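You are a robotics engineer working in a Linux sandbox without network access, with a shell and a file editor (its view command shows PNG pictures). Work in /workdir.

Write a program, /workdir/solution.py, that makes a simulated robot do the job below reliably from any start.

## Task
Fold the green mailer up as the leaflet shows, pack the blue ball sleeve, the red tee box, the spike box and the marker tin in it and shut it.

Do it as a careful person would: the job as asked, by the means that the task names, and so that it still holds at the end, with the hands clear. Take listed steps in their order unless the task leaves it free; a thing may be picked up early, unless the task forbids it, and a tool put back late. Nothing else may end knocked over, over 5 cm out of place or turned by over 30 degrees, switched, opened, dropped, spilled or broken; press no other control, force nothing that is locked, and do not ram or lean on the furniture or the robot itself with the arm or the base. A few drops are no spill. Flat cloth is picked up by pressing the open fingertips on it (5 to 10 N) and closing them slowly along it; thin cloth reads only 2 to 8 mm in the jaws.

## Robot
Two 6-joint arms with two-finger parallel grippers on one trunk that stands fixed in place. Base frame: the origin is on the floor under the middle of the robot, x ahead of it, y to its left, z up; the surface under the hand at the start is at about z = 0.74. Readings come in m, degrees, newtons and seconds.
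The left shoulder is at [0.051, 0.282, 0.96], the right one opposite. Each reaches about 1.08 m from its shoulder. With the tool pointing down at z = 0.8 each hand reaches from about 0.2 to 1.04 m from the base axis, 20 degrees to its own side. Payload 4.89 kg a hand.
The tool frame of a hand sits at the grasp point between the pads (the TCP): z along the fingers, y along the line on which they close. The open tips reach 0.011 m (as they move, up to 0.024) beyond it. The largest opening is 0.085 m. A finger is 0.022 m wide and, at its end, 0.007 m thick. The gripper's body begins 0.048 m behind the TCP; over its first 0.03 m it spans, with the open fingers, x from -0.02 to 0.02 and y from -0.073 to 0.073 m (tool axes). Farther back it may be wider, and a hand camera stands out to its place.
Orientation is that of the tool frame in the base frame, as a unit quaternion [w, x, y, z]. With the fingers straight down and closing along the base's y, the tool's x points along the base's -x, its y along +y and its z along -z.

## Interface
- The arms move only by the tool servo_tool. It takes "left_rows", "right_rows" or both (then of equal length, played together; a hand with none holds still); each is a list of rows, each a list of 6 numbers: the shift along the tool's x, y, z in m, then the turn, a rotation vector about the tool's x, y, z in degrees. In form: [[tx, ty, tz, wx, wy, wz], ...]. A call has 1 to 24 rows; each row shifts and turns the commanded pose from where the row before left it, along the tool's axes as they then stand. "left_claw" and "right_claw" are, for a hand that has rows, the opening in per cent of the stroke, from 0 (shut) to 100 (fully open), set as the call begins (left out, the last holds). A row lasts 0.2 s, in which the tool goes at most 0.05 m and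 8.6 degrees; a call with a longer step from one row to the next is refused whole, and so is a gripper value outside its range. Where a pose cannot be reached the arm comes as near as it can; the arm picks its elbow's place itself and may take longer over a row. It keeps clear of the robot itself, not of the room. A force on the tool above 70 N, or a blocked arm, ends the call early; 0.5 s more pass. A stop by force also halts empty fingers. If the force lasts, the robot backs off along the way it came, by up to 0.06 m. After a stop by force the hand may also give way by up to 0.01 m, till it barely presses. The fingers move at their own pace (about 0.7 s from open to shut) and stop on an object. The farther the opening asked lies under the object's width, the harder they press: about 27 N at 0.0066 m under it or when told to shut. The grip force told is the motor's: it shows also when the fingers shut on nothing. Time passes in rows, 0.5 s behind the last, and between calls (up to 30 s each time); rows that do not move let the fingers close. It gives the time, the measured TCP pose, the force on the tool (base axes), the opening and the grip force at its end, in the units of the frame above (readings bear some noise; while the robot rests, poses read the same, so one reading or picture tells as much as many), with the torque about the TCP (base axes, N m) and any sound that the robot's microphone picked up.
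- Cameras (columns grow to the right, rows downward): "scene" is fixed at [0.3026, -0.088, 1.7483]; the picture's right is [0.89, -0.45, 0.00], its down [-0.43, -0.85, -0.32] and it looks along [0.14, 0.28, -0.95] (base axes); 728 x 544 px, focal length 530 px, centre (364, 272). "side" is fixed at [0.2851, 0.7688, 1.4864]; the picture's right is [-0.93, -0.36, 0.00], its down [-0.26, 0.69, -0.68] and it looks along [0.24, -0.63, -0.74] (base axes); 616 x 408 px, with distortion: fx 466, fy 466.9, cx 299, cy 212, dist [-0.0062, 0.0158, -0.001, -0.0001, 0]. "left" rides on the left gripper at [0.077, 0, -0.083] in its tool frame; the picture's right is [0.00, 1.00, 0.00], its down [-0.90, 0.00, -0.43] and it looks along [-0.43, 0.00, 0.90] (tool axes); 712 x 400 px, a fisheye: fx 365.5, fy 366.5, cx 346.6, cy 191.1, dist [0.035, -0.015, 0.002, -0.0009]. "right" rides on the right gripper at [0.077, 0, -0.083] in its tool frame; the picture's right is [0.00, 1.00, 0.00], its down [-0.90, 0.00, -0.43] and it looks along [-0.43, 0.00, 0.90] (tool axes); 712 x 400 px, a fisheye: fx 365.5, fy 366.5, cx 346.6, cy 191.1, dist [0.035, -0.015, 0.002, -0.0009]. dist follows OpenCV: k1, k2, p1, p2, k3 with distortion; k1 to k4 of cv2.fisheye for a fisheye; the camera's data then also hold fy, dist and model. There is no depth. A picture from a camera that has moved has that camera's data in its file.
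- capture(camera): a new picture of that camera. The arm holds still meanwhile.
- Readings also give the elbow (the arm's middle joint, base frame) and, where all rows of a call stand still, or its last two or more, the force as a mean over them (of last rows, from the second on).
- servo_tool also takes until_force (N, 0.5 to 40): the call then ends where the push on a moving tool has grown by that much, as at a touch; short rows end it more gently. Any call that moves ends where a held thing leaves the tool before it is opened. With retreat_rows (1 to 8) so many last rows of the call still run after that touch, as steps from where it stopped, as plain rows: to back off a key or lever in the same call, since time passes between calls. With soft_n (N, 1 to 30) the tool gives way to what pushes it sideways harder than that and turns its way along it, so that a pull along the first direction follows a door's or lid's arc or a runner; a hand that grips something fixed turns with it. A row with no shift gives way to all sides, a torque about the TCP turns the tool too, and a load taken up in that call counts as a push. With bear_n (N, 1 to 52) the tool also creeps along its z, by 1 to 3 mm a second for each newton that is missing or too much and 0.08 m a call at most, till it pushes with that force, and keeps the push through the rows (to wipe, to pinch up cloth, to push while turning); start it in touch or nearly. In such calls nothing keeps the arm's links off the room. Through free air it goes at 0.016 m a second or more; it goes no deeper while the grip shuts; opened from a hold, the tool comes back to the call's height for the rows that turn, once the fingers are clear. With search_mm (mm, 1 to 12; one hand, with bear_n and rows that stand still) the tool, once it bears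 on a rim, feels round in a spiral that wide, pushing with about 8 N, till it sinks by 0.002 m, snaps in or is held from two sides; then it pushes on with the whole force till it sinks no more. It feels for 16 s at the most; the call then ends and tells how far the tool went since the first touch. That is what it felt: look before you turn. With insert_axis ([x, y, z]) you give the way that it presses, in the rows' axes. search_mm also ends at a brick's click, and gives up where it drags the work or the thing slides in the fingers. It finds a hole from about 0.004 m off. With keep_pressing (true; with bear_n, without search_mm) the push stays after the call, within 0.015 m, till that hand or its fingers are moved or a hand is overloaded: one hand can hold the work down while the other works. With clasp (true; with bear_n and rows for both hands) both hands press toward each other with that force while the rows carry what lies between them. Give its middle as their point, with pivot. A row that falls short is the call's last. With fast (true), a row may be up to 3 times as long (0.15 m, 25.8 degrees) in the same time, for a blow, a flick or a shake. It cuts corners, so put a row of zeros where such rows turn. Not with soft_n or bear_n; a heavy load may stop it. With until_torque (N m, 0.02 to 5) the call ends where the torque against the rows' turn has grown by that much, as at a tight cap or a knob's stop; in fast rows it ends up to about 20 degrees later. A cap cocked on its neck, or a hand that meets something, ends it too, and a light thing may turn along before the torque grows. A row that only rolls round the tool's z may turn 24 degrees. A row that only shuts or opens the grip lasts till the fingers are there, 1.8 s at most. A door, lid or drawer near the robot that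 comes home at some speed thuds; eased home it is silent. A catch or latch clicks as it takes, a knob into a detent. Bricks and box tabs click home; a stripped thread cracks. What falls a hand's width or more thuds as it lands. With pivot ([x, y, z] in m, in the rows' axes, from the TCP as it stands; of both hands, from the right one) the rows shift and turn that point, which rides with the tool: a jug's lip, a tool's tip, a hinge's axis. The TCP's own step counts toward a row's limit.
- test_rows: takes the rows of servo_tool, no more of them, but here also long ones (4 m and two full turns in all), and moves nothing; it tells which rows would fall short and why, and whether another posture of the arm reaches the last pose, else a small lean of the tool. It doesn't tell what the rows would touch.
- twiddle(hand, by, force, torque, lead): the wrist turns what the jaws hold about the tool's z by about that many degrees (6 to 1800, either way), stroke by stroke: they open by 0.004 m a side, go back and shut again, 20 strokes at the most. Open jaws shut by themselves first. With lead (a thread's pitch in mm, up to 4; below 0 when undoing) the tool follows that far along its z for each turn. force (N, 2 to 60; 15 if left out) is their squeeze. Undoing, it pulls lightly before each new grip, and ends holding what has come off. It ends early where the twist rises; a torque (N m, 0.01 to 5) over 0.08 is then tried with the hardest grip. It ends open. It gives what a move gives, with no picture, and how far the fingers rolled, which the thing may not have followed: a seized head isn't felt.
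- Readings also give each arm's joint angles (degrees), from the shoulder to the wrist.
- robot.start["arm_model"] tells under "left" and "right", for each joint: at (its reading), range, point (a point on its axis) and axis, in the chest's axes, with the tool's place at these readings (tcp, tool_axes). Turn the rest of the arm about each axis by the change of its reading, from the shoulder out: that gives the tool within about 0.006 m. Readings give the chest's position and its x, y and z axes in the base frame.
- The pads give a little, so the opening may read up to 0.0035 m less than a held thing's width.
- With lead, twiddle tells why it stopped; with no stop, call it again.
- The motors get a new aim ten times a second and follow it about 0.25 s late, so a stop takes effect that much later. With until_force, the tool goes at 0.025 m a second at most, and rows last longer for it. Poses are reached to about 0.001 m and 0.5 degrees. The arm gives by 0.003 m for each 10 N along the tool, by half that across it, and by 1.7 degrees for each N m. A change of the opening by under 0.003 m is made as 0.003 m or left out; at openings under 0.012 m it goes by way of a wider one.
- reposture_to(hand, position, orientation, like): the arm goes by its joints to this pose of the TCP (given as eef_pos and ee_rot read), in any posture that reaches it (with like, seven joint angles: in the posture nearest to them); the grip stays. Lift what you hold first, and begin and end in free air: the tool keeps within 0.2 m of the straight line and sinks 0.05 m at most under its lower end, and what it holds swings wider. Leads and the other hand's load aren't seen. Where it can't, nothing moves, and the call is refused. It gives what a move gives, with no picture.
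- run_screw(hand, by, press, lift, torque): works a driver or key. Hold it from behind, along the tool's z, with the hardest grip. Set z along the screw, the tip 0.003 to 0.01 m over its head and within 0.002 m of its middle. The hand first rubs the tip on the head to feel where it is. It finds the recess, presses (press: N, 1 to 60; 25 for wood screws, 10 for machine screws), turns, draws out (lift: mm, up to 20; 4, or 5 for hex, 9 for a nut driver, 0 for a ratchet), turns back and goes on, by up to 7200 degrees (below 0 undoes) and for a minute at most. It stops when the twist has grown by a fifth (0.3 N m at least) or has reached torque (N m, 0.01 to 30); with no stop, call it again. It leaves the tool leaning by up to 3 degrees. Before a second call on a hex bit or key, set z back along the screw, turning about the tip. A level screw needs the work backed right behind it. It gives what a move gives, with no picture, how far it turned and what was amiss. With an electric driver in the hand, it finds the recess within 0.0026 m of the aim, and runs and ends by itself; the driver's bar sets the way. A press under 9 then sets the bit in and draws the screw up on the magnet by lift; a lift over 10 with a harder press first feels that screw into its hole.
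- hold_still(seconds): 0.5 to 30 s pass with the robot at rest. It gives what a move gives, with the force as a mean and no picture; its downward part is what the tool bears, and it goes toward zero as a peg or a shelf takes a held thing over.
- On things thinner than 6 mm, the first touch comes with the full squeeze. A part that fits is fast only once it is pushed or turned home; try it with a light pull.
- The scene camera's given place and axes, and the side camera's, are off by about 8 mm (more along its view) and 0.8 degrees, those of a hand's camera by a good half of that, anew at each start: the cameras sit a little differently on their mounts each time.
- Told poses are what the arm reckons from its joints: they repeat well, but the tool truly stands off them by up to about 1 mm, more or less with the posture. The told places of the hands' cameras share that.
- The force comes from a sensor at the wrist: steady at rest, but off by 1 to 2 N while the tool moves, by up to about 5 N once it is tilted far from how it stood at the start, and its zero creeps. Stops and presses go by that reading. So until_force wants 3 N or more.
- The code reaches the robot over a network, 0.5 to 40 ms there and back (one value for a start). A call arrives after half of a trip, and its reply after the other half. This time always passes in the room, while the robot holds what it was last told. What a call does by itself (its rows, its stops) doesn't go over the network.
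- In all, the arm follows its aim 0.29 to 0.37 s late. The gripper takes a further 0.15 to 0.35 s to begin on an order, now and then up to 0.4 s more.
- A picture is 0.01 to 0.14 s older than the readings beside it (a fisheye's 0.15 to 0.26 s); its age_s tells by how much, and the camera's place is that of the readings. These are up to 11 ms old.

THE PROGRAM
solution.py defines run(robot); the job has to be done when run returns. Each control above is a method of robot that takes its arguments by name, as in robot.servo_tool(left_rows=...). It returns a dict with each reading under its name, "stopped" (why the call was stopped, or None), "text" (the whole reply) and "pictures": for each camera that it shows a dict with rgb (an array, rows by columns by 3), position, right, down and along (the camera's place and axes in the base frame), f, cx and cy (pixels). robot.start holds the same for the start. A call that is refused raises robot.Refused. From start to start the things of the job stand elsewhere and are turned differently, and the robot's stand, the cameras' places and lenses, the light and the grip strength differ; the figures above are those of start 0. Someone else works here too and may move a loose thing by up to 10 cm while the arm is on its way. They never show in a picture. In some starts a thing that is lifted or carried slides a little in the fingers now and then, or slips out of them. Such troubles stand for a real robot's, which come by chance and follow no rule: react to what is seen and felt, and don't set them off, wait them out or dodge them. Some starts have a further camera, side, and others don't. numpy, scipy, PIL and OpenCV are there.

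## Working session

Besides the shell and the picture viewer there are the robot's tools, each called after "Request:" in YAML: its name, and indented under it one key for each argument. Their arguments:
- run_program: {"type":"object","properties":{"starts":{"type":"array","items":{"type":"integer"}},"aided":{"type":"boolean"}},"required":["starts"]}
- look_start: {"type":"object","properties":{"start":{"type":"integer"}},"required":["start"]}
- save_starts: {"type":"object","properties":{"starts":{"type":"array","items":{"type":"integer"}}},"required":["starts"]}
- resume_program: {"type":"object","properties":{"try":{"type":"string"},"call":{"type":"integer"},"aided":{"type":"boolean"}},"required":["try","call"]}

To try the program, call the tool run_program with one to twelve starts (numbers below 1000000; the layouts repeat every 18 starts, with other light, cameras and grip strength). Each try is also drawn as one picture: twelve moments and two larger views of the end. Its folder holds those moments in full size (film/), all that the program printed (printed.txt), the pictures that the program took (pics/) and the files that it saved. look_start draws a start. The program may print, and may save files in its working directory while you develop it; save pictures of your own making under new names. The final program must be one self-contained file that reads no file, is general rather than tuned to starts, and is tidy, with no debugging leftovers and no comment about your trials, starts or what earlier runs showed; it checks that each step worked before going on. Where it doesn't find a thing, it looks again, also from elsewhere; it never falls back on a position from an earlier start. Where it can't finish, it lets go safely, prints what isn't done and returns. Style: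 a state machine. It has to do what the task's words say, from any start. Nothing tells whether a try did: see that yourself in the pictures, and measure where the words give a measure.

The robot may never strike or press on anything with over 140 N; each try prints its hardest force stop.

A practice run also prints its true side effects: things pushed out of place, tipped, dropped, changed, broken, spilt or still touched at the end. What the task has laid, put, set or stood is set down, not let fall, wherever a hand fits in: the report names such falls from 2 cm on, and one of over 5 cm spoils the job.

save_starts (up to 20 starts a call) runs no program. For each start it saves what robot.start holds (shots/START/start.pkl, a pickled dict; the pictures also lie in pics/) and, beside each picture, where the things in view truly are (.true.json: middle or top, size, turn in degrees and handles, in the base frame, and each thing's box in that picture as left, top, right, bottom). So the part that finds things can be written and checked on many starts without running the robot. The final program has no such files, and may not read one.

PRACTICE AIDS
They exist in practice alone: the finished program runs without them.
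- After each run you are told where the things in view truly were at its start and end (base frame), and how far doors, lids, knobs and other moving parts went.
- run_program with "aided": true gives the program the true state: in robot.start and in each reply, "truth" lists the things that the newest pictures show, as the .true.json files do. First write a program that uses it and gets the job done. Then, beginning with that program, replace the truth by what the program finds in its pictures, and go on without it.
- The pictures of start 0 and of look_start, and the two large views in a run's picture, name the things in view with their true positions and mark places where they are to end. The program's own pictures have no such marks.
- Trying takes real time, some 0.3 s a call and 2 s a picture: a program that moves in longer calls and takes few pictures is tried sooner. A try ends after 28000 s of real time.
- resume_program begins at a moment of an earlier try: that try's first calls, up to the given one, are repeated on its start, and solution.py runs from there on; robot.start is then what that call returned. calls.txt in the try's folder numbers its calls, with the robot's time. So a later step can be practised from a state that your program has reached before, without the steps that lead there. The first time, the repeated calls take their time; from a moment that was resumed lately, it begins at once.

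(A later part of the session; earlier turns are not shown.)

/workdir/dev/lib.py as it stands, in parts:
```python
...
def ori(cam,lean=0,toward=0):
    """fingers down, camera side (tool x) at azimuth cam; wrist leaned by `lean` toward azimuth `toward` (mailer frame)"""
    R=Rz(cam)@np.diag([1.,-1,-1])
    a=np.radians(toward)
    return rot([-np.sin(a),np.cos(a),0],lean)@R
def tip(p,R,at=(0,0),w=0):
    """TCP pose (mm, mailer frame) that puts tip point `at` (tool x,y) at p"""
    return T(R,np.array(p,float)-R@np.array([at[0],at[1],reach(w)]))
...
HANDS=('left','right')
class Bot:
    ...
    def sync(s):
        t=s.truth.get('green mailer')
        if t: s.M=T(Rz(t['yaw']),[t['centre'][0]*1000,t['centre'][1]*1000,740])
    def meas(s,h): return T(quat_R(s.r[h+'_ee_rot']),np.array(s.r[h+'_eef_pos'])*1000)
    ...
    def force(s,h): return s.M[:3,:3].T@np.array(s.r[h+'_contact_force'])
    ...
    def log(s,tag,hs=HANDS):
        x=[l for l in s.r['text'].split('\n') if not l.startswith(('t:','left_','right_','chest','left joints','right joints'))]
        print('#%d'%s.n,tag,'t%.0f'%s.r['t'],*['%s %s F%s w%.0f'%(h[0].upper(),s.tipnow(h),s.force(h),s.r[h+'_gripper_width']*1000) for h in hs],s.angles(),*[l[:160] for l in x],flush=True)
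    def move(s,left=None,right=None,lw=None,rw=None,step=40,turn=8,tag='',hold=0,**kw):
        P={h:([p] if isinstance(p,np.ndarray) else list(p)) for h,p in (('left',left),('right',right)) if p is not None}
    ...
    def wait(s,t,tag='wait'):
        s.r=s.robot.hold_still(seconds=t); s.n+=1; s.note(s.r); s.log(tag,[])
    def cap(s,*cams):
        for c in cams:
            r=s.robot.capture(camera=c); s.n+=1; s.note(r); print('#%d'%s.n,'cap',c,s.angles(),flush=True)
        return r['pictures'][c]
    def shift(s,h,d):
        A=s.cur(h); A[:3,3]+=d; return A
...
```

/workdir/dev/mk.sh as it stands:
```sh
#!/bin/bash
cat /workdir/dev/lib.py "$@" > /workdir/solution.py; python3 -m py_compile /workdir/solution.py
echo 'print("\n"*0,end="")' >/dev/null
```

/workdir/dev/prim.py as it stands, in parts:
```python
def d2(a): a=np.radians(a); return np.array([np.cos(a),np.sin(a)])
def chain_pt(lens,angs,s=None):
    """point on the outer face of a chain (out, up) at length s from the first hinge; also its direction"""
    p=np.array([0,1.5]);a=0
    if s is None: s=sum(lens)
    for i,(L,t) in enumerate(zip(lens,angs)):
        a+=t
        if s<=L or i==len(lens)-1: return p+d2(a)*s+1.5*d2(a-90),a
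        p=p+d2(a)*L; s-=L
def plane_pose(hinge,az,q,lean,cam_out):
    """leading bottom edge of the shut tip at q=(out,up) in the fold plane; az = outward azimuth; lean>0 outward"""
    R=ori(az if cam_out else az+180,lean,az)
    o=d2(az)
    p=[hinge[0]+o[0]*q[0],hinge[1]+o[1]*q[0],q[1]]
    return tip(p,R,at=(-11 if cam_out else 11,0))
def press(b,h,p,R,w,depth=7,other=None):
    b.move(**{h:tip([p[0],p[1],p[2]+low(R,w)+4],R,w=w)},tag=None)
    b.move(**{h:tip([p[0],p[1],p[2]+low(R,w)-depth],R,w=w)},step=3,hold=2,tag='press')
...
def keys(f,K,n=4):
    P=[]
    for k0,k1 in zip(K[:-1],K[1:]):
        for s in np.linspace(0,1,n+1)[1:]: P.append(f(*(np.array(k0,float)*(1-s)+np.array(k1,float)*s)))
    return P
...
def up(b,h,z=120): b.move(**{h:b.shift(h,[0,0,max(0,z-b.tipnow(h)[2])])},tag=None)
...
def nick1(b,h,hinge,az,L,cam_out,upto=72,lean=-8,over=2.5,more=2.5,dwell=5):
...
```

```bash
cd /workdir/dev; cat > e9.py <<'EOF'
def hold_base(b,g,s,lean=20):
    az=0 if s>0 else 180
    R=ori(az,lean,az)
    up(b,g,110)
    b.move(**{g:[tip([s*150,-20,110],ori(-90)),tip([s*52,0,110],R)],g[0]+'w':0},tag='go')
    press(b,g,[s*52,0,3],R,0,10); b.sync()
def topup(b,h,u,dwell=10):
    R=ori(180 if u<0 else 0)
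    P=lambda v,z:tip([u,v,z],R)
    up(b,h,110)
    b.move(**{h:[P(-100,110),P(-100,52)],h[0]+'w':0},tag=None)
    b.move(**{h:P(-58-7+2.5,52)},step=8,hold=1,tag='F up'); b.wait(dwell)
    b.move(**{h:P(-100,52)},step=8,hold=2,tag='F off'); b.cap('side')
    b.move(**{h:[P(-100,110),P(-100,280),P(165,280),P(165,215)]},tag=None)
    b.move(**{h:P(58+7-32,215)},step=12,hold=1,tag='B up');  b.cap('side'); b.wait(dwell)
    b.move(**{h:P(140,215)},step=12,hold=2,tag='B off'); b.cap('side')
    b.move(**{h:[P(140,280),P(-20,280)]},tag=None)
def run(robot):
    b=Bot(robot); b.watch=['B','F']
    hold_base(b,'right',1)
    topup(b,'left',-55)
    b.cap('side','scene')
EOF
./mk.sh model.py prim.py e9.py
```

```text
(no output)
```

Request:
resume_program:
  try: "015_start4"
  call: 68
  aided: true

```text
start 4: the program ran to its end; ended at 252 s after 19 calls; force stops 0; side effects: prize box is still touched; picture: runs/020_start4/film.png
truly, at the start (base frame, m): green mailer middle [0.429, 0.252, 0.741], turned -90.0 degrees; blue ball sleeve middle [0.549, -0.045, 0.772], turned -19.0 degrees; green mailer inside top [0.433, 0.252, 0.743], turned -90.0 degrees; red tee box middle [0.524, -0.119, 0.76], turned -19.0 degrees; spike box middle [0.457, -0.178, 0.762], turned -19.0 degrees; marker tin middle [0.543, -0.207, 0.759], turned -19.0 degrees; prize goods board middle [0.524, -0.119, 0.744], turned -19.0 degrees; green mailer back wall middle [0.519, 0.252, 0.741], turned to -0.0 degrees (shut 90.0, open 0.0); green mailer right back ear middle [0.518, 0.13, 0.741], turned to 0.0 degrees (shut 90.0, open 0.0); green mailer lid middle [0.608, 0.253, 0.741], turned to -0.0 degrees (shut 90.0, open 0.0); green mailer right lid wing middle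 [0.608, 0.138, 0.741], turned to 0.0 degrees (shut 90.0, open 0.0); green mailer right outer wall middle [0.43, 0.118, 0.741], turned to -0.0 degrees (shut 90.0, open 0.0); green mailer right wall top middle [0.43, 0.081, 0.741], turned to 0.0 degrees (shut 90.0, open 0.0); green mailer left back ear middle [0.517, 0.375, 0.741], turned to 0.0 degrees (shut 90.0, open 0.0); green mailer tuck flap middle [0.692, 0.253, 0.741], turned to -0.0 degrees (shut 90.0, open 0.0); green mailer right inner wall middle [0.43, 0.044, 0.741], turned to 0.0 degrees (shut 90.0, open 0.0)
truly, at the end (base frame, m): green mailer middle [0.436, 0.251, 0.741], turned -83.0 degrees; blue ball sleeve middle [0.549, -0.045, 0.772], turned -19.0 degrees; green mailer inside top [0.44, 0.252, 0.743], turned -83.0 degrees; red tee box middle [0.524, -0.119, 0.76], turned -19.0 degrees; spike box middle [0.457, -0.178, 0.762], turned -19.0 degrees; marker tin middle [0.543, -0.207, 0.759], turned -19.0 degrees; green mailer right front ear middle [0.413, 0.15, 0.777], turned to 90.7 degrees (shut 90.0, open 0.0); green mailer right back ear middle [0.486, 0.158, 0.778], turned to 88.4 degrees (shut 90.0, open 0.0); green mailer front wall middle [0.376, 0.243, 0.774], turned to 81.7 degrees (shut 90.0, open 0.0); green mailer right outer wall middle [0.454, 0.118, 0.742], turned to 0.1 degrees (shut 90.0, open 0.0); green mailer back wall middle [0.498, 0.259, 0.775], turned to 79.9 degrees (shut 90.0, open 0.0); green mailer right wall top middle [0.458, 0.081, 0.742], turned to -0.5 degrees (shut 90.0, open 0.0); green mailer right lid wing middle [0.527, 0.147, 0.862], turned to 0.1 degrees (shut 90.0, open 0.0); green mailer lid middle [0.512, 0.261, 0.862], turned to 1.3 degrees (shut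 90.0, open 0.0); green mailer right inner wall middle [0.463, 0.045, 0.742], turned to 0.4 degrees (shut 90.0, open 0.0); green mailer tuck flap middle [0.526, 0.262, 0.945], turned to -0.4 degrees (shut 90.0, open 0.0)
truly, parts that move: green mailer back wall turns from 90 (shut) to 0 (open) degrees: -0 at the start, -0 to 92.4 on the way, 79.9 at the end; green mailer right back ear turns from 90 (shut) to 0 (open) degrees: 0 at the start, 0 to 88.5 on the way, 88.4 at the end; green mailer lid turns from 90 (shut) to 0 (open) degrees: -0 at the start, -0 to 7.4 on the way, 1.3 at the end; green mailer right lid wing turns from 90 (shut) to 0 (open) degrees: 0 at the start, 0 to 0.1 on the way, 0.1 at the end; green mailer right outer wall turns from 90 (shut) to 0 (open) degrees: -0 at the start, -0 to 0.1 on the way, 0.1 at the end; green mailer right wall top turns from 90 (shut) to 0 (open) degrees: 0 at the start, -0.5 to 0 on the way, -0.5 at the end; green mailer left back ear turns from 90 (shut) to 0 (open) degrees: 0 at the start, 0 to 89.4 on the way, 89.4 at the end; green mailer tuck flap turns from 90 (shut) to 0 (open) degrees: -0 at the start, -0.7 to 6 on the way, -0.4 at the end
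#2 go t208 R [ 52.3   0.  111. ] F[ 0.7 -0.  -1. ] w0 B? F=75 eBL=89 eBR=88 eFL=91 eFR=91 | 0 0 2 y0 t0
#4 press t212 R [51.9 -0.9  6.3] F[ 3.3 -2.9 17.7] w0 B=72 | 0 0 1 y0 t0
#7 F up t217 L [-55.3 -62.2  51.8] F[-0.2 -0.5  0. ] w0 F=91 | -1 5 1 y-2 t0
#8 wait t227 | -1 5 1 y-2 t0
#9 F off t229 L [-55.  -99.4  51.9] F[1.2 0.6 0.5] w0 F=82 | -1 5 1 y-2 t0
#10 cap side | -1 5 1 y-2 t0
#12 B up t236 L [-55.4  33.8 214.5] F[0.9 1.9 0.5] w0 B=92 lid=7 tuck=6 | 1 4 2 y6 t0
#13 cap side | 1 4 2 y6 t0
#14 wait t247 | 1 4 2 y6 t0
#15 B off t250 L [-55.1 140.7 214.7] F[ 1.1 -0.   0.8] w0 B=80 lid=1 tuck=-0 | 1 4 1 y6 t0
#16 cap side | 1 4 1 y6 t0
#18 cap side | 1 4 1 y6 t0
#19 cap scene | 1 4 1 y6 t0
```

```bash
cd /workdir; for r in 006 007 008 009 010 011 012; do echo == $r; cat runs/${r}_start4/printed.txt | cut -c1-170 | tail -22; done
```

```text
== 006
#1 go t3 L [-20.2 309.3  79.9] F[ 0.2  0.7 -0.3] w0 R [194.8   0.3  90.3] F[0.1 0.5 0. ] w80 | 0 0 1 y-0 t0
#3 press t7 R [195.    1.1   4.8] F[ 4.7 -0.5 16.8] w82 | 0 0 2 y-0 t0
#5 table t10 L [-20.5 308.9  -0.2] F[0.4 0.6 2.2] w0 | 0 0 2 y-0 t0
#6 edge t12 L [-20.9 303.3   0.7] F[-2.3  5.1  0.2] w0 | 0 -1 2 y1 t0
#7 a t14 L [-20.9 299.9  30. ] F[-0.3  4.  -0.1] w0 lid=4 tuck=1 | 0 -3 2 y1 t0
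#8 b t17 L [-20.  269.8  97.6] F[ 1.2  0.2 -0.2] w0 | 0 -4 2 y1 t0
#9 c t21 L [-19.9 159.3 190.2] F[ 0.7 -0.  -0.4] w0 | 0 -4 2 y1 t0
#10 cap side | 0 -4 2 y1 t0
#11 d t24 L [-20.3  20.2 175.2] F[0.1 0.7 1.3] w0 | 0 -4 2 y1 t0
#12 e t27 L [-20.3  42.   51. ] F[-0.6  1.   1.2] w0 | 0 -4 2 y1 t0
#13 cap side | 0 -4 2 y1 t0
#14 f t29 L [-19.9  28.6  38.7] F[0.1 0.8 0.9] w0 | 0 -4 2 y1 t0
#15 cap side | 0 -4 2 y1 t0
#16 g t31 L [-20.4  74.9  51.2] F[-1.1  0.4  2.2] w0 | 0 -4 2 y1 t0
#17 h t32 L [-19.9 115.1  91.4] F[-0.6  0.1  2.8] w0 | 0 -4 2 y1 t0
#18 cap side | 0 -4 2 y1 t0
#19 cap scene | 0 -4 2 y1 t0
  drift left [ 0.3 -0.1  0.1] 0.08 [ 1.2 45.8  0.  73.2 64.1 89.1  0.6]
  drift right [0.9 0.3 7.1] 0.47 [ 35.8  34.2   0.  112.2 151.9  81.7 -54.1]
== 007
#8 z6 t14 L [-20.2 303.1   6.1] F[-0.8  4.7  0.4] w0 lid=1 | 0 -2 2 y1 t0
[0.691, 0.255, 0.746] [0.66, 0.255, 0.745] [[0.713, 0.255, 0.747]] [0.551, 0.254, 0.742]
#9 z10 t16 L [-20.6 302.7  10.1] F[-0.8  3.5  0.5] w0 lid=1 | 0 -2 2 y1 t0
[0.69, 0.255, 0.75] [0.66, 0.255, 0.748] [[0.712, 0.255, 0.751]] [0.551, 0.254, 0.743]
#10 z15 t17 L [-21.1 302.   15.6] F[-0.8  4.  -0.1] w0 lid=2 | 0 -2 2 y1 t0
[0.69, 0.256, 0.754] [0.66, 0.255, 0.752] [[0.712, 0.256, 0.756]] [0.55, 0.254, 0.744]
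#11 z20 t19 L [-20.8 301.6  20.2] F[-0.9  3.9 -0.6] w0 lid=3 | 0 -2 2 y1 t0
[0.689, 0.256, 0.758] [0.659, 0.255, 0.755] [[0.711, 0.256, 0.76]] [0.55, 0.254, 0.745]
#12 z25 t20 L [-20.9 301.   25. ] F[-0.5  3.5 -0.4] w0 lid=3 | 0 -2 2 y1 t0
[0.689, 0.256, 0.762] [0.659, 0.255, 0.758] [[0.711, 0.256, 0.765]] [0.55, 0.254, 0.745]
#13 z30 t22 L [-20.2 300.3  30.4] F[-0.2  3.7  0.2] w0 lid=4 tuck=1 | 0 -2 2 y1 t0
[0.688, 0.256, 0.766] [0.659, 0.255, 0.761] [[0.71, 0.256, 0.77]] [0.55, 0.254, 0.746]
#14 z40 t23 L [-20.2 296.7  40. ] F[0.9 0.1 0.3] w0 tuck=1 | 0 -3 2 y1 t0
[0.689, 0.257, 0.742] [0.659, 0.256, 0.742] [[0.711, 0.257, 0.743]] [0.55, 0.254, 0.742]
#15 z50 t25 L [-19.9 294.5  49.6] F[ 0.6 -0.2 -0.6] w0 tuck=1 | 0 -3 2 y1 t0
[0.689, 0.257, 0.742] [0.659, 0.256, 0.742] [[0.711, 0.257, 0.743]] [0.55, 0.254, 0.742]
#16 z60 t27 L [-20.2 290.8  59.4] F[-0.2  0.1 -0.1] w0 tuck=1 | 0 -3 2 y1 t0
[0.689, 0.257, 0.742] [0.659, 0.256, 0.742] [[0.712, 0.257, 0.743]] [0.55, 0.254, 0.742]
#17 z80 t30 L [-19.7 283.3  79.6] F[ 1.  -0.1  0. ] w0 tuck=1 | 0 -3 2 y1 t0
[0.69, 0.256, 0.742] [0.659, 0.256, 0.742] [[0.712, 0.257, 0.743]] [0.55, 0.254, 0.742]
#18 z100 t32 L [-20.2 273.1  99.9] F[ 1.1 -0.1 -0.3] w0 tuck=1 | 0 -3 2 y1 t0
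[0.69, 0.256, 0.742] [0.66, 0.256, 0.742] [[0.712, 0.257, 0.743]] [0.55, 0.254, 0.742]
== 008
#3 press t6 R [ -9.7 160.2   9.1] F[ 3.7 -1.2 14.2] w0 | 0 0 2 y-0 t0
#6 edge t11 L [-20.2 304.    1.2] F[-0.3 10.7  0.5] w0 | 0 -1 1 y-0 t0
#7 nick t14 L [-19.1 268.   51.3] F[0.8 0.2 0.2] w0 tuck=2 | 0 -1 2 y-0 t0
#8 free t15 L [-19.1 312.3  60.4] F[ 0.4 -0.6  0.5] w0 tuck=2 | 0 -1 2 y-0 t0
#9 cap left tuck=2 | 0 -1 2 y-0 t0
#10 go t18 R [195.2   0.3  90.5] F[ 0.4  0.5 -0.8] w80 tuck=2 | 0 -1 2 y-0 t0
#12 press t21 R [195.4   0.9   4.4] F[ 2.7 -2.2 19.8] w82 tuck=2 | 0 -1 2 y-0 t0
#13 a t25 L [-19.5 295.4   7.2] F[0.3 1.  0.4] w0 tuck=2 | 0 -2 2 y1 t0
#14 b t28 L [-19.8 259.6  94.3] F[0.4 0.8 0.6] w0 tuck=2 | 0 -2 2 y1 t0
#15 c t31 L [-19.6 202.9 153.1] F[ 0.5 -0.1  0.4] w0 tuck=2 | 0 -2 2 y1 t0
#16 cap side tuck=2 | 0 -2 2 y1 t0
#17 d t35 L [-19.7  16.  172.3] F[-0.1  1.2  1. ] w0 | 0 -2 2 y1 t0
#18 e t37 L [-19.6  42.   51. ] F[0.6 0.7 1.7] w0 | 0 -2 2 y1 t0
#19 cap side | 0 -2 2 y1 t0
#20 f t40 L [-20.   28.1  38.2] F[0.5 0.1 1.3] w0 | 0 -2 2 y1 t0
#21 cap side | 0 -2 2 y1 t0
#22 g t42 L [-19.6  75.3  50.8] F[-1.4 -0.4  2.8] w0 | 0 -1 2 y1 t0
#23 h t43 L [-19.4 114.7  90.3] F[0.1 0.3 3. ] w0 tuck=2 | 0 -1 2 y1 t0
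#24 cap side tuck=2 | 0 -1 2 y1 t0
#25 cap scene tuck=2 | 0 -1 2 y1 t0
  drift left [-0.1 -0.6 -0.9] 0.35 [ 1.2 45.7  0.  73.5 64.4 89.1  0.7]
  drift right [ 1.  -0.   7.7] 0.35 [ 35.8  34.2   0.  112.3 152.1  81.8 -53.8]
== 009
#14 edge t24 L [-20.5 304.7   3.1] F[-0.7 13.3  0.9] w0 tuck=2 | 0 0 2 y1 t0
#15 a5 t25 L [-20.5 304.    8.8] F[-0.9 13.3 -0.6] w0 tuck=8 | 0 0 1 y1 t0
      r 60.4  across -4.0
#16 a10 t26 L [-20.3 303.3  13.1] F[-0.7 13.1  0.5] w0 tuck=12 | 0 0 1 y1 t0
      r 60.2  across -4.0
#17 a15 t28 L [-20.3 302.3  17.7] F[-1.  12.3 -0.4] w0 tuck=16 | 0 0 1 y1 t0
      r 60.1  across -3.9
#18 a20 t29 L [-20.2 301.1  21.7] F[-0.8 11.9  0.2] w0 tuck=20 | 0 -1 1 y1 t0
      r 59.9  across -3.9
#19 a26 t31 L [-20.2 298.4  27.7] F[ 0.1 12.   1.5] w0 tuck=26 | 0 -1 2 y1 t0
      r 59.4  across -3.7
#20 a32 t32 L [-20.1 295.4  33. ] F[-0.1 10.4  1.5] w0 tuck=32 | 0 -1 2 y1 t0
      r 59.0  across -3.7
#21 a40 t34 L [-20.3 290.6  40.2] F[0.7 9.9 2.8] w0 tuck=40 | 0 -1 2 y1 t0
      r 59.0  across -3.4
#22 a48 t36 L [-20.3 284.6  46.6] F[-0.4  9.   4.4] w0 tuck=49 | 0 -1 2 y1 t0
      r 58.7  across -3.1
#23 a56 t37 L [-19.9 279.   51.2] F[-0.6  8.4  6.6] w0 tuck=56 | 0 -1 2 y1 t0
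      r 58.5  across -2.9
#24 a64 t39 L [-19.8 271.6  55. ] F[0.9 6.7 6. ] w0 tuck=64 | 0 -1 2 y1 t0
      r 57.7  across -3.1
#25 free t40 L [-19.7 312.6  61.6] F[ 1.4 -0.3  0.3] w0 tuck=30 | 0 -1 2 y1 t0
== 010
#7 lift t13 L [-20.6 299.1  27.3] F[-0.4 11.2  1. ] w0 tuck=23 | 0 -1 2 y-0 t0
#8 free t14 L [-19.9 311.1  27.6] F[ 1.2 -1.3 -0.2] w0 tuck=5 | 0 -1 2 y-0 t0
#10 edge t18 L [-19.6 304.6   1.8] F[ 2.6 10.   1.8] w0 tuck=5 | 0 -1 2 y-0 t0
#11 lift t21 L [-19.5 278.   48.2] F[2.1 4.2 0.5] w0 tuck=57 | 0 -1 2 y-0 t0
#12 free t22 L [-19.5 311.   55.9] F[ 0.5 -1.3 -0.5] w0 tuck=25 | 0 -1 2 y-0 t0
#13 go t25 R [194.7   0.4  90.5] F[-0.4  0.5 -0.3] w80 tuck=25 | 0 -1 2 y-0 t0
#15 press t29 R [194.7   1.    4.5] F[-0.6 -1.4 18.5] w82 tuck=25 | 0 -1 2 y-0 t0
#16 a t32 L [-20.  298.4   6.4] F[0.2 1.3 0.2] w0 tuck=26 | 0 -1 2 y-0 t0
#17 b t35 L [-19.4 265.6  93.5] F[ 0.7  1.  -0.1] w0 lid=11 tuck=35 | 0 -1 2 y-0 t0
#18 c t38 L [-19.7 209.9 148.9] F[-0.2  2.6  0.4] w0 lid=15 tuck=46 | 0 -1 2 y1 t0
#19 cap side lid=15 tuck=46 | 0 -1 2 y1 t0
#20 d t42 L [-19.9  15.6 171.7] F[-0.1  1.   2.2] w0 B=51 lid=65 tuck=36 | 0 -2 2 y1 t0
#21 e t45 L [-20.   43.8  56.1] F[-0.4  0.  24.3] w0 B=15 lid=140 tuck=26 wL=-7 wR=-7 | 0 -2 1 y1 t0
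#22 cap side B=15 lid=140 tuck=26 wL=-7 wR=-7 | 0 -2 1 y1 t0
#23 f t47 L [-19.8  27.7  44.9] F[-1.  -6.5 27.6] w0 B=33 lid=145 tuck=26 wL=-22 wR=-22 | 0 -2 1 y1 t0
#24 cap side B=33 lid=145 tuck=26 wL=-22 wR=-22 | 0 -2 1 y1 t0
#25 g t49 L [-20.   75.   50.4] F[-1.7  1.   4.7] w0 B=8 lid=136 tuck=26 wL=-10 | 0 -2 1 y1 t0
#26 h t50 L [-20.2 114.3  90. ] F[-0.3  0.2  3.4] w0 B=12 lid=87 tuck=26 wL=-8 wR=-8 | 0 -2 2 y1 t0
#27 cap side B=12 lid=87 tuck=26 wL=-8 wR=-8 | 0 -2 2 y1 t0
#28 cap scene B=12 lid=87 tuck=26 wL=-8 wR=-8 | 0 -2 2 y1 t0
  drift left [-0.5  0.1 -1.3] 0.24 [ 1.2 45.8  0.  73.5 64.4 89.2  0.8]
  drift right [0.8 0.4 7.6] 0.18 [ 35.8  34.2   0.  112.5 152.5  81.7 -53.7]
== 011
#16 down t30 L [  0.1 285.3   8.3] F[0.8 1.4 2.9] w30 tuck=9 | 0 -1 2 y-0 t0
#17 raise t33 L [ -0.2 235.8  33.4] F[1.  5.3 2.6] w31 tuck=64 | 1 -10 2 y2 t0
#18 pinch t36 L [  1.2 231.   33.3] F[ 3.5 -4.4  7.1] w4 tuck=88 | -2 -3 2 y1 t0
#19 cap side tuck=88 | -2 -3 2 y1 t0
#20 a t38 L [  0.7 192.1 141.4] F[ 2.5  1.9 -0.8] w3 B=30 lid=12 tuck=49 oR=-2 | -2 -4 3 y2 t0
#21 b t40 L [  2.4  98.1 202.2] F[6.  4.3 8.7] w4 B=66 lid=12 tuck=19 oR=-2 | -2 -5 2 y2 t0
#22 c t42 L [  2.5  -0.5 198.3] F[ 8.  -0.7  7.8] w4 B=83 lid=33 tuck=-5 oR=-5 iR=2 | -2 -5 4 y2 t1
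#23 cap side B=83 lid=33 tuck=-5 oR=-5 iR=2 | -2 -5 4 y2 t1
#24 d t44 L [  2.8 -63.4 166.3] F[10.3 -2.3  4.2] w4 lid=40 tuck=-16 oR=-8 tR=2 iR=4 | -2 -4 5 y2 t2 left hand out of reach, approached as far as the arm can: row 3 (row 
#25 cap side lid=40 tuck=-16 oR=-8 tR=2 iR=4 | -2 -4 5 y2 t2
#26 e t47 L [  1.1 205.9 152.6] F[ 2.4 -3.1  0.1] w3 B=33 lid=12 tuck=14 oR=-10 tR=4 iR=6 | -2 -2 11 y1 t1
#27 f t50 L [  0.8 192.6 156.5] F[2.  3.1 3.4] w3 B=38 lid=15 tuck=2 oR=-2 | -2 -3 2 y1 t1
#28 cap side B=38 lid=15 tuck=2 oR=-2 | -2 -3 2 y1 t1
#29 g t52 L [  1.9  40.3 198. ] F[6.4 0.8 8.6] w3 B=70 lid=43 tuck=-40 oR=-4 iR=2 | -2 -3 3 y1 t1
#30 cap side B=70 lid=43 tuck=-40 oR=-4 iR=2 | -2 -3 3 y1 t1
#31 h t54 L [  0.1 139.9 194.4] F[1.2 0.7 0.9] w3 B=57 lid=17 tuck=-19 oR=-7 tR=2 iR=4 | -2 -3 7 y1 t1
#32 open t56 L [ -0.1 141.6 197.7] F[-0.3  0.5  1.7] w50 lid=17 tuck=-4 | -2 -3 2 y1 t0
#33 up t58 L [ -0.4 179.3 263.9] F[1.  0.7 1.3] w50 B=45 lid=18 tuck=-3 | -2 -3 2 y1 t0
#34 cap side B=45 lid=18 tuck=-3 | -2 -3 2 y1 t0
#35 cap scene B=45 lid=18 tuck=-3 | -2 -3 2 y1 t0
  drift left [37.6  0.4 -8.4] 6.10 [  2.7  34.3   0.   61.   59.2  88.4 -87.8]
  drift right [1.5 1.2 7.2] 0.39 [ 35.8  34.3   0.  112.6 153.   81.6 -53.7]
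== 012
#37 b t73 L [ 39.3  -2.7 200.3] F[-0.4  0.2  4.2] w3 lid=8 tuck=-20 | -1 -1 2 y0 t0
#38 c t75 L [ 39.3 -84.3 144.4] F[-1.8 -1.   3.1] w3 F=68 lid=8 tuck=-49 | -1 -1 2 y0 t0
#39 cap side F=68 lid=8 tuck=-49 | -1 -1 2 y0 t0
#40 d t78 L [ 39.4  63.8 210.2] F[-1.6 -0.2  5.3] w3 lid=3 | -1 0 2 y0 t0
#41 open t80 L [ 39.4  63.6 214. ] F[0.6 0.1 0.3] w50 | -1 0 2 y0 t0
#42 up t82 L [ 40.1  64.8 271.2] F[ 0.9 -0.8  0.4] w50 B=64 | -1 0 2 y0 t0
#43 cap side B=64 | -1 0 2 y0 t0
#46 ear t92 L [-71.1  25.5  26.8] F[ 0.1 -0.5  0.1] w0 B=62 eBL=131 | 2 1 2 y0 t0
#47 off t95 L [-148.5   18.8  116.8] F[ 1.6  0.5 -1.3] w0 eBL=67 | 2 1 2 y0 t0
#49 ear t101 L [-72.5 -23.7  26.5] F[ 0.1  0.9 -0.3] w0 F=66 eBL=67 eFL=137 | 2 3 2 y-1 t0
#50 off t104 L [-151.   -19.5  116.8] F[1.  0.9 0.1] w0 eBL=67 eFL=71 | 2 3 2 y-1 t0
#51 cap side eBL=67 eFL=71 | 2 3 2 y-1 t0
#55 press t112 L [-195.8   -0.3    4.1] F[ 5.3 -1.5 22.8] w83 eBL=67 eFL=71 | 2 3 2 y-1 t0
#58 ear t121 R [70.7 25.5 26.7] F[ 2.2  1.7 -1.2] w0 B=61 eBL=67 eBR=119 eFL=71 | -10 3 2 y2 t0
#59 off t124 R [148.5  18.7 116.1] F[ 0.6  0.6 -1.6] w0 eBL=67 eBR=61 eFL=70 | -10 3 2 y2 t0
#61 ear t130 R [ 71.7 -24.1  26.4] F[0.9 1.  0. ] w0 F=66 eBL=67 eBR=61 eFL=70 eFR=135 | -10 4 2 y2 t0
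#62 off t133 R [151.4 -19.4 116.6] F[ 0.4  0.5 -0.8] w0 eBL=67 eBR=61 eFL=70 eFR=70 | -10 4 2 y2 t0
#63 cap side eBL=67 eBR=61 eFL=70 eFR=70 | -10 4 2 y2 t0
#64 cap scene eBL=67 eBR=61 eFL=70 eFR=70 | -10 4 2 y2 t0
#65 cap right eBL=67 eBR=61 eFL=70 eFR=70 | -10 4 2 y2 t0
  drift left [-0.2  2.8  6.2] 0.77 [ -32.    15.5    0.   144.4  155.1   82.1 -120.9]
  drift right [-0.2 -0.9 -0.3] 0.17 [ 36.4  21.6   0.  111.9 145.8  74.   -3.2]
```

```bash
cd /workdir; for r in 013 014; do echo == $r; cat runs/${r}_start4/printed.txt | cut -c1-170 | tail -24; done; head -20 runs/015_start4/calls.txt | cut -c1-150
```

```text
== 013
#1 back t28 R [ 28.  -99.9  44.1] F[-0.1  0.7 -0.2] w0 F=68 | 0 3 2 y1 t0
#2 fold t31 R [ 28.3 -29.4  38.1] F[-0.9 -1.3  2.3] w0 F=134 | 0 3 1 y1 t0
#3 back t33 R [  28.  -100.4   44.2] F[-0.4  1.   0. ] w0 F=72 | 0 3 2 y1 t0
#4 fold t35 R [ 28.3 -29.2  38.2] F[-1.3 -1.1  2.5] w0 F=134 | 0 3 1 y1 t0
#5 back t37 R [  27.8 -100.8   44. ] F[ 0.6  1.6 -0.3] w0 F=74 | 0 3 2 y1 t0
#6 fold t40 R [ 28.3 -29.6  38.1] F[-0.1 -0.6  2.3] w0 F=134 | 0 3 1 y1 t0
#7 back t42 R [  27.5 -100.6   45. ] F[0.4 1.3 0.2] w0 F=76 | 0 3 2 y1 t0
#8 fold t45 R [ 28.4 -29.7  38.4] F[-1.6 -1.1  2.1] w0 F=134 | 0 3 1 y1 t0
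#9 wait t48 F=134 | 0 3 1 y1 t0
#10 back t50 R [  28.2 -100.9   44.8] F[0.3 1.6 0. ] w0 F=78 | 0 3 2 y1 t0
#11 fold t53 R [ 28.5 -30.3  38. ] F[-0.7 -0.4  1.8] w0 F=134 | 0 3 1 y1 t0
#12 wait t63 F=133 | 0 3 1 y1 t0
#13 back t65 R [  28.  -100.5   44.8] F[0.2 1.5 0. ] w0 F=79 | 0 3 2 y1 t0
#14 wait t86 F=79 | 0 3 1 y1 t0
#15 fold t88 R [ 28.6 -30.   38.3] F[-0.7 -1.2  2.6] w0 F=133 | 0 3 1 y1 t0
#16 back t90 R [  27.8 -101.3   44.6] F[0.  1.  0.6] w0 F=79 | 0 3 2 y1 t0
== 014
#2 fold t29 R [ 27.9 -20.   31.8] F[ 0.7 -8.4  7.6] w0 F=146 eFL=-24 eFR=-24 | 0 3 1 y1 t0
#3 back t32 R [ 28.3 -84.4  51.1] F[ 0.1  1.4 -0.3] w0 F=80 eFL=-8 eFR=-8 | 0 3 2 y1 t0
#4 fold t34 R [ 27.8 -15.8  25.9] F[ 1.4 -8.3 13.1] w0 F=153 eFL=-49 eFR=-49 | 0 3 1 y1 t0
#5 back t37 R [ 28.1 -84.8  51.3] F[ 0.3  1.3 -0.2] w0 F=84 eFL=-25 eFR=-25 | 0 3 2 y1 t0
#6 fold t40 R [ 27.9 -14.4  23.6] F[ 0.2 -5.2  7.8] w0 F=156 eFL=-61 eFR=-61 | 0 3 1 y1 t0
#7 back t42 R [ 28.1 -83.9  50.9] F[0.5 1.3 0.1] w0 F=87 eFL=-28 eFR=-28 | 0 3 2 y1 t0
#8 fold t45 R [ 27.8 -13.   19.3] F[ 1.3 -9.5 14.6] w0 F=161 eFL=-76 eFR=-76 | 0 3 1 y1 t0
#9 back t47 R [ 28.  -85.2  50.6] F[ 0.2  1.4 -0.3] w0 F=90 eFL=-36 eFR=-36 | 0 3 2 y1 t0
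#10 fold t50 R [ 27.8 -12.5  18.1] F[  6.2 -12.1  25.5] w0 F=162 eFL=-79 eFR=-79 | 0 3 1 y1 t0
#11 back t52 R [ 28.1 -84.1  51.2] F[-0.1  1.2 -0.1] w0 F=93 eFL=-40 eFR=-40 | 0 3 2 y1 t0
1 4.3 s servo_tool
2 5.3 s servo_tool
3 7.5 s servo_tool
4 8.6 s servo_tool
5 9.4 s servo_tool
6 11.5 s servo_tool
7 13.3 s servo_tool
8 14.3 s servo_tool
9 15.4 s servo_tool
10 17.4 s servo_tool
11 20.8 s servo_tool
12 22.1 s servo_tool
13 25.9 s servo_tool
14 38.4 s hold_still
15 40.2 s servo_tool
16 41.3 s servo_tool
17 42.7 s servo_tool
18 47.0 s servo_tool
19 48.2 s servo_tool
20 50.4 s servo_tool
```

```bash
cd /workdir/dev; tail -3 ../runs/020_start4/calls.txt; cat > e10.py <<'EOF'
def CP(s,o,t,i,r,lean,gap=0,drop=0):
    """shut hand, leading bottom edge on the outer face of the inner wall"""
    q,a=chain_pt((67.5,7,65.5),(o,t,i),74.5+r)
    q=q+gap*d2(a-90)-drop*d2(90-lean)
    return plane_pose((s*100.5,0),0 if s>0 else 180,q,lean,True)
def SP(s,o,t,i,r,w,gap=0):
    q,a=chain_pt((67.5,7,65.5),(o,t,i),74.5+r); q=q+gap*d2(a-90)
    corner=7*np.clip((190-a)/20,0,1)
    return tip([s*(100.5+q[0]+corner+w/2),0,q[1]],ori(-90),w=w)
def steps(b,h,f,K,n=3):
    for k0,k1 in zip(K[:-1],K[1:]):
        b.move(**{h:keys(f,[k0,k1],n)},hold=1,tag=str(k1))
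def pass1(b,h,s):
    f=lambda o,i,drop,gap:CP(s,o,8,i,65.5,0,gap,drop)
    b.move(**{h:[f(0,10,10,20),f(0,10,14,6)]},tag=None)
    b.move(**{h:keys(f,[(0,12,16,-1),(0,27,20,-1),(5,44,20,-1),(15,54,20,-1),(28,54,20,-1)],3)},hold=1,tag='p1a')
    f=lambda o,i,gap:CP(s,o,8,i,45.5,0,gap)
    b.move(**{h:keys(f,[(28,54,-1),(60,56,0),(92,56,0)],5)},hold=1,tag='p1b'); b.wait(5)
    b.move(**{h:keys(f,[(92,56,0),(60,36,0),(40,25,10)],5)},hold=1,tag='p1c')
def pass2(b,h,s):
    f=lambda o,t,i,lean,gap:CP(s,o,t,i,11,lean,gap)
    b.move(**{h:f(48,0,30,25,22)},tag=None)
    steps(b,h,f,[(48,0,30,25,22),(48,0,30,25,0),(70,2,35,15,0),(91,4,38,5,0),(93,25,42,-5,0),(93,45,42,-12,0),(92,65,42,-18,0)])
    b.cap('side'); b.wait(3)
    b.move(**{h:keys(f,[(92,65,42,-18,0),(88,35,35,-5,2),(60,25,30,0,8),(45,20,30,0,25)],3)},tag='p2off')
def pass3(b,h,s,w=70):
    f=lambda o,t,i,r,gap:SP(s,o,t,i,r,w,gap)
    up(b,h,150)
    A=f(50,28,30,42,18); Z=A.copy(); Z[2,3]+=60
    b.move(**{h:[Z,A],h[0]+'w':w},tag='at')
    steps(b,h,f,[(50,28,30,42,18),(50,28,30,42,0),(70,40,42,42,0),(90,50,48,42,0),(92,70,48,42,0),(92,88,50,42,0),(91,88,60,42,0)])
    b.cap('side')
    for ww,ui,z in ((44,72,33),(34,77,30),(22,84,27),(13,90,25)):
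        b.move(**{h:tip([s*(ui+ww/2),0,z],ori(-90),w=ww),h[0]+'w':ww},hold=2,step=5,tag='sq%d'%ww)
    b.move(**{h:tip([s*97.5,0,24],ori(-90),w=10),h[0]+'w':5},hold=4,tag='shut')
    b.cap('side')
    b.move(**{h[0]+'w':30},hold=4,tag='open')
    up(b,h,100)
def run(robot):
    b=Bot(robot); b.watch=['tL','iL']; h='left'; s=-1
    b.move(left=[b.shift('left',[-150,0,0]),plane_pose((s*175,0),180,[72,110],-8,True)],tag='go')
    nick1(b,h,(s*175,0),180,65.5,True,dwell=0,upto=62)
    pass1(b,h,s); pass2(b,h,s); pass3(b,h,s)
    b.cap('side','scene','left')
EOF
./mk.sh model.py prim.py e10.py
```

```text
85 251.5 s servo_tool
86 251.5 s capture
87 251.5 s capture
```

Request:
resume_program:
  try: "020_start4"
  call: 87
  aided: true

```text
start 4: the program ran to its end; ended at 319 s after 40 calls; force stops 1, the hardest at 70 N; side effects: none; picture: runs/021_start4/film.png
truly, at the start (base frame, m): green mailer middle [0.429, 0.252, 0.741], turned -90.0 degrees; blue ball sleeve middle [0.549, -0.045, 0.772], turned -19.0 degrees; green mailer inside top [0.433, 0.252, 0.743], turned -90.0 degrees; red tee box middle [0.524, -0.119, 0.76], turned -19.0 degrees; spike box middle [0.457, -0.178, 0.762], turned -19.0 degrees; marker tin middle [0.543, -0.207, 0.759], turned -19.0 degrees; prize goods board middle [0.524, -0.119, 0.744], turned -19.0 degrees; green mailer back wall middle [0.519, 0.252, 0.741], turned to -0.0 degrees (shut 90.0, open 0.0); green mailer right back ear middle [0.518, 0.13, 0.741], turned to 0.0 degrees (shut 90.0, open 0.0); green mailer lid middle [0.608, 0.253, 0.741], turned to -0.0 degrees (shut 90.0, open 0.0); green mailer right lid wing middle [0.608, 0.138, 0.741], turned to 0.0 degrees (shut 90.0, open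 0.0); green mailer right outer wall middle [0.43, 0.118, 0.741], turned to -0.0 degrees (shut 90.0, open 0.0); green mailer right wall top middle [0.43, 0.081, 0.741], turned to 0.0 degrees (shut 90.0, open 0.0); green mailer left back ear middle [0.517, 0.375, 0.741], turned to 0.0 degrees (shut 90.0, open 0.0); green mailer tuck flap middle [0.692, 0.253, 0.741], turned to -0.0 degrees (shut 90.0, open 0.0); green mailer right inner wall middle [0.43, 0.044, 0.741], turned to 0.0 degrees (shut 90.0, open 0.0)
truly, at the end (base frame, m): green mailer middle [0.438, 0.249, 0.741], turned -82.0 degrees; blue ball sleeve middle [0.549, -0.045, 0.772], turned -19.0 degrees; green mailer inside top [0.442, 0.25, 0.743], turned -82.0 degrees; red tee box middle [0.524, -0.119, 0.76], turned -19.0 degrees; spike box middle [0.457, -0.178, 0.762], turned -19.0 degrees; marker tin middle [0.543, -0.207, 0.759], turned -19.0 degrees; green mailer right front ear middle [0.415, 0.148, 0.777], turned to 90.6 degrees (shut 90.0, open 0.0); green mailer right back ear middle [0.489, 0.157, 0.778], turned to 88.4 degrees (shut 90.0, open 0.0); green mailer front wall middle [0.377, 0.241, 0.774], turned to 81.3 degrees (shut 90.0, open 0.0); green mailer left lid wing middle [0.501, 0.373, 0.861], turned to 0.1 degrees (shut 90.0, open 0.0); green mailer right outer wall middle [0.456, 0.116, 0.742], turned to 0.0 degrees (shut 90.0, open 0.0); green mailer left front ear middle [0.389, 0.342, 0.777], turned to 88.2 degrees (shut 90.0, open 0.0); green mailer left back ear middle [0.463, 0.351, 0.778], turned to 88.5 degrees (shut 90.0, open 0.0); green mailer back wall middle [0.501, 0.258, 0.775], turned to 79.0 degrees (shut 90.0, open 0.0); green mailer right wall top middle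 [0.461, 0.079, 0.742], turned to -0.5 degrees (shut 90.0, open 0.0); green mailer left outer wall middle [0.421, 0.383, 0.742], turned to 0.1 degrees (shut 90.0, open 0.0)
truly, parts that move: green mailer back wall turns from 90 (shut) to 0 (open) degrees: -0 at the start, -0 to 92.4 on the way, 79 at the end; green mailer right back ear turns from 90 (shut) to 0 (open) degrees: 0 at the start, 0 to 88.5 on the way, 88.4 at the end; green mailer lid turns from 90 (shut) to 0 (open) degrees: -0 at the start, -0 to 7.4 on the way, 1.2 at the end; green mailer right lid wing turns from 90 (shut) to 0 (open) degrees: 0 at the start, 0 to 0.1 on the way, 0.1 at the end; green mailer right outer wall turns from 90 (shut) to 0 (open) degrees: -0 at the start, -0 to 0.1 on the way, 0 at the end; green mailer right wall top turns from 90 (shut) to 0 (open) degrees: 0 at the start, -0.5 to 0 on the way, -0.5 at the end; green mailer left back ear turns from 90 (shut) to 0 (open) degrees: 0 at the start, 0 to 89.4 on the way, 88.5 at the end; green mailer tuck flap turns from 90 (shut) to 0 (open) degrees: -0 at the start, -0.7 to 6 on the way, -0.4 at the end
] w0 iL? | 2 2 1 y1 t0 stops so far: 1, the hardest at 70 N
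#14 (91, 4, 38, 5, 0) t284 L [-103.4    0.7   83.5] F[ 0.7  0.3 -0.6] w0 tL? iL? | 2 2 1 y1 t0 stops so far: 1, the hardest at 70 N
#15 (93, 25, 42, -5, 0) t286 L [-95.    0.3  80.7] F[0.  0.  0.6] w0 tL? iL? | 2 2 1 y1 t0 stops so far: 1, the hardest at 70 N
#16 (93, 45, 42, -12, 0) t287 L [-92.    0.4  77.2] F[0.7 0.2 1.4] w0 tL? iL? | 2 2 1 y1 t0 stops so far: 1, the hardest at 70 N
#17 (92, 65, 42, -18, 0) t290 L [-91.8  -0.6  72.4] F[0.6 0.2 0.8] w0 tL? iL? | 2 2 1 y1 t0 stops so far: 1, the hardest at 70 N
#18 cap side tL? iL? | 2 2 1 y1 t0
#19 wait t293 tL? iL? | 2 2 1 y1 t0 stops so far: 1, the hardest at 70 N
#20 p2off t296 L [-188.1   -0.5   68.6] F[0.5 1.  0.7] w0 | 2 2 1 y1 t0 stops so far: 1, the hardest at 70 N
#22 at t300 L [-193.2   -1.1  105.9] F[ 1.   0.4 -0.3] w71 | 2 2 1 y1 t0 stops so far: 1, the hardest at 70 N
#23 (50, 28, 30, 42, 0) t302 L [-176.3   -0.4  100. ] F[0.1 1.  0.6] w71 | 2 2 1 y1 t0 stops so far: 1, the hardest at 70 N
#24 (70, 40, 42, 42, 0) t303 L [-127.5   -0.3   91.6] F[ 0.5 -0.1  0.3] w71 iL? | 2 2 1 y1 t0 stops so far: 1, the hardest at 70 N
#25 (90, 50, 48, 42, 0) t305 L [-89.5  -0.8  68. ] F[1.2 0.7 0.4] w71 iL? | 2 2 1 y1 t0 stops so far: 1, the hardest at 70 N
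#26 (92, 70, 48, 42, 0) t306 L [-90.1  -0.8  50.8] F[0.9 0.6 1.2] w71 iL? | 2 2 1 y1 t0 stops so far: 1, the hardest at 70 N
#27 (92, 88, 50, 42, 0) t308 L [-98.3  -0.2  37. ] F[1.1 0.2 0.5] w71 iL? | 2 2 1 y1 t0 stops so far: 1, the hardest at 70 N
#28 (91, 88, 60, 42, 0) t309 L [-104.9   -0.6   32.9] F[1.1 1.2 0.4] w71 iL? | 2 2 1 y1 t0 stops so far: 1, the hardest at 70 N
#29 cap side iL? | 2 2 1 y1 t0
#30 sq44 t311 L [-94.3  -0.4  31.3] F[ 1.3  0.4 -0.1] w44 iL? | 2 2 1 y1 t0 stops so far: 1, the hardest at 70 N
#31 sq34 t312 L [-94.2  -0.1  28.7] F[1.2 1.3 0.9] w34 iL? | 2 2 1 y1 t0 stops so far: 1, the hardest at 70 N
#32 sq22 t313 L [-95.7  -0.6  25.9] F[1.  0.8 0.4] w22 iL? | 2 2 1 y1 t0 stops so far: 1, the hardest at 70 N
#33 sq13 t314 L [-97.1  -0.9  23.7] F[1.3 0.8 0.1] w13 iL? | 2 2 1 y1 t0 stops so far: 1, the hardest at 70 N
#34 shut t316 L [-97.9  -0.2  22.6] F[0.5 0.9 0.8] w5 eFL=88 iL? | 2 2 1 y1 t0 stops so far: 1, the hardest at 70 N
#35 cap side iL? | 2 2 1 y1 t0
#36 open t318 L [-97.9  -0.2  23.4] F[0.9 1.  0.2] w30 iL? | 2 2 1 y1 t0 stops so far: 1, the hardest at 70 N
#38 cap side tL? iL? | 2 2 1 y1 t0
#39 cap scene tL? iL? | 2 2 1 y1 t0
#40 cap left tL? iL? | 2 2 1 y1 t0
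```

```bash
cd /workdir; head -12 runs/021_start4/printed.txt | cut -c1-260
```

```text
#1 go t254 L [-257.6   -1.1  111.3] F[ 1.6 -0.1  1.1] w0 B=80 F=82 eBR=88 eFR=91 tL? | 0 0 1 y0 t0
#3 edge t258 L [-249.2   -1.1    1.2] F[-1.6  0.1  3.2] w0 | 1 1 1 y0 t0
#4 lift t262 L [-215.5   -1.2   55.2] F[ 1.4  0.1 -0.1] w0 eBL=89 | 3 1 1 y0 t0
#5 free t263 L [-260.7   -1.    63.7] F[ 1.2 -0.   1. ] w0 | 3 1 1 y0 t0
#7 p1a t268 L [-177.2    0.4   82.8] F[-0.1 -0.2 -0.3] w0 eFL=91 | 2 2 1 y1 t0 stops so far: 1, the hardest at 70 N
#8 p1b t270 L [-66.9   0.3  95.2] F[1.2 1.1 0.6] w0 tL? iL? | 2 2 1 y1 t0 stops so far: 1, the hardest at 70 N
#9 wait t276 tL? iL? | 2 2 1 y1 t0 stops so far: 1, the hardest at 70 N
#10 p1c t279 L [-192.     0.2   89.9] F[1.4 0.1 0.6] w0 | 2 2 1 y1 t0 stops so far: 1, the hardest at 70 N
#12 (48, 0, 30, 25, 0) t282 L [-164.7    0.2   62.3] F[ 0.6  1.1 -0.4] w0 | 2 2 1 y1 t0 stops so far: 1, the hardest at 70 N
#13 (70, 2, 35, 15, 0) t283 L [-134.8    0.    79.6] F[ 0.6  0.8 -0.2] w0 iL? | 2 2 1 y1 t0 stops so far: 1, the hardest at 70 N
#14 (91, 4, 38, 5, 0) t284 L [-103.4    0.7   83.5] F[ 0.7  0.3 -0.6] w0 tL? iL? | 2 2 1 y1 t0 stops so far: 1, the hardest at 70 N
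#15 (93, 25, 42, -5, 0) t286 L [-95.    0.3  80.7] F[0.  0.  0.6] w0 tL? iL? | 2 2 1 y1 t0 stops so far: 1, the hardest at 70 N
```

View /workdir/runs/021_start4/film.png

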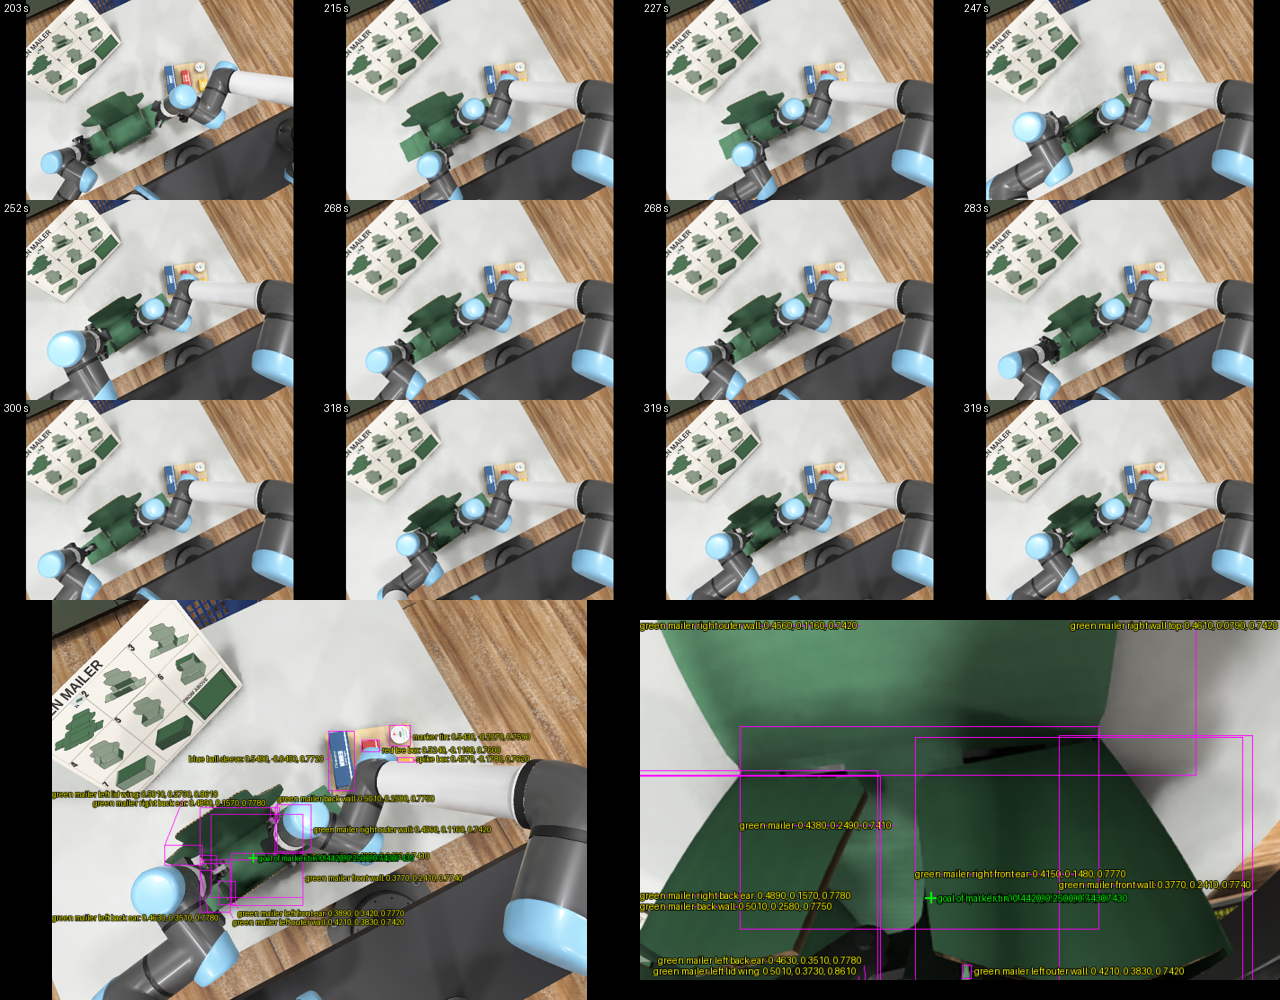

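```bash
cd /workdir/dev; python3 - <<'EOF'
import re
s=open('lib.py').read()
s=s.replace("x=[l for l in s.r['text'].split('\\n') if not l.startswith(('t:','left_','right_','chest','left joints','right joints'))]",
"x=[l for l in s.r['text'].split('\\n') if not l.startswith(('t:','left_','right_','chest','left joints','right joints','stops so'))]\n        x=['(%s%.0f)'%(h[0],np.linalg.norm(s.force(h))) for h in HANDS if h not in hs and np.linalg.norm(s.force(h))>2.5]+x")
open('lib.py','w').write(s)
s=open('e10.py').read()
s=s.replace("    return plane_pose((s*100.5,0),0 if s>0 else 180,q,lean,True)","    q[1]=max(q[1],1.5)\n    return plane_pose((s*100.5,0),0 if s>0 else 180,q,lean,True)")
s=s.replace("b.move(**{h:[f(0,10,10,20),f(0,10,14,6)]},tag=None)","b.move(**{h:[plane_pose((s*100.5,0),0 if s>0 else 180,[150,8],0,True)]},tag=None)")
s=s.replace("    b.move(left=[b.shift('left',[-150,0,0])","    b.log('start'); b.move(right=b.shift('right',[0,0,30]),tag=None); b.cmd['right']=b.meas('right'); R=ori(0,10,0); press(b,'right',[45,0,3],R,0,9); b.sync()\n    b.move(left=[b.shift('left',[-150,0,0])")
open('e10.py','w').write(s)
EOF
./mk.sh model.py prim.py e10.py
```

```text
(no output)
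```

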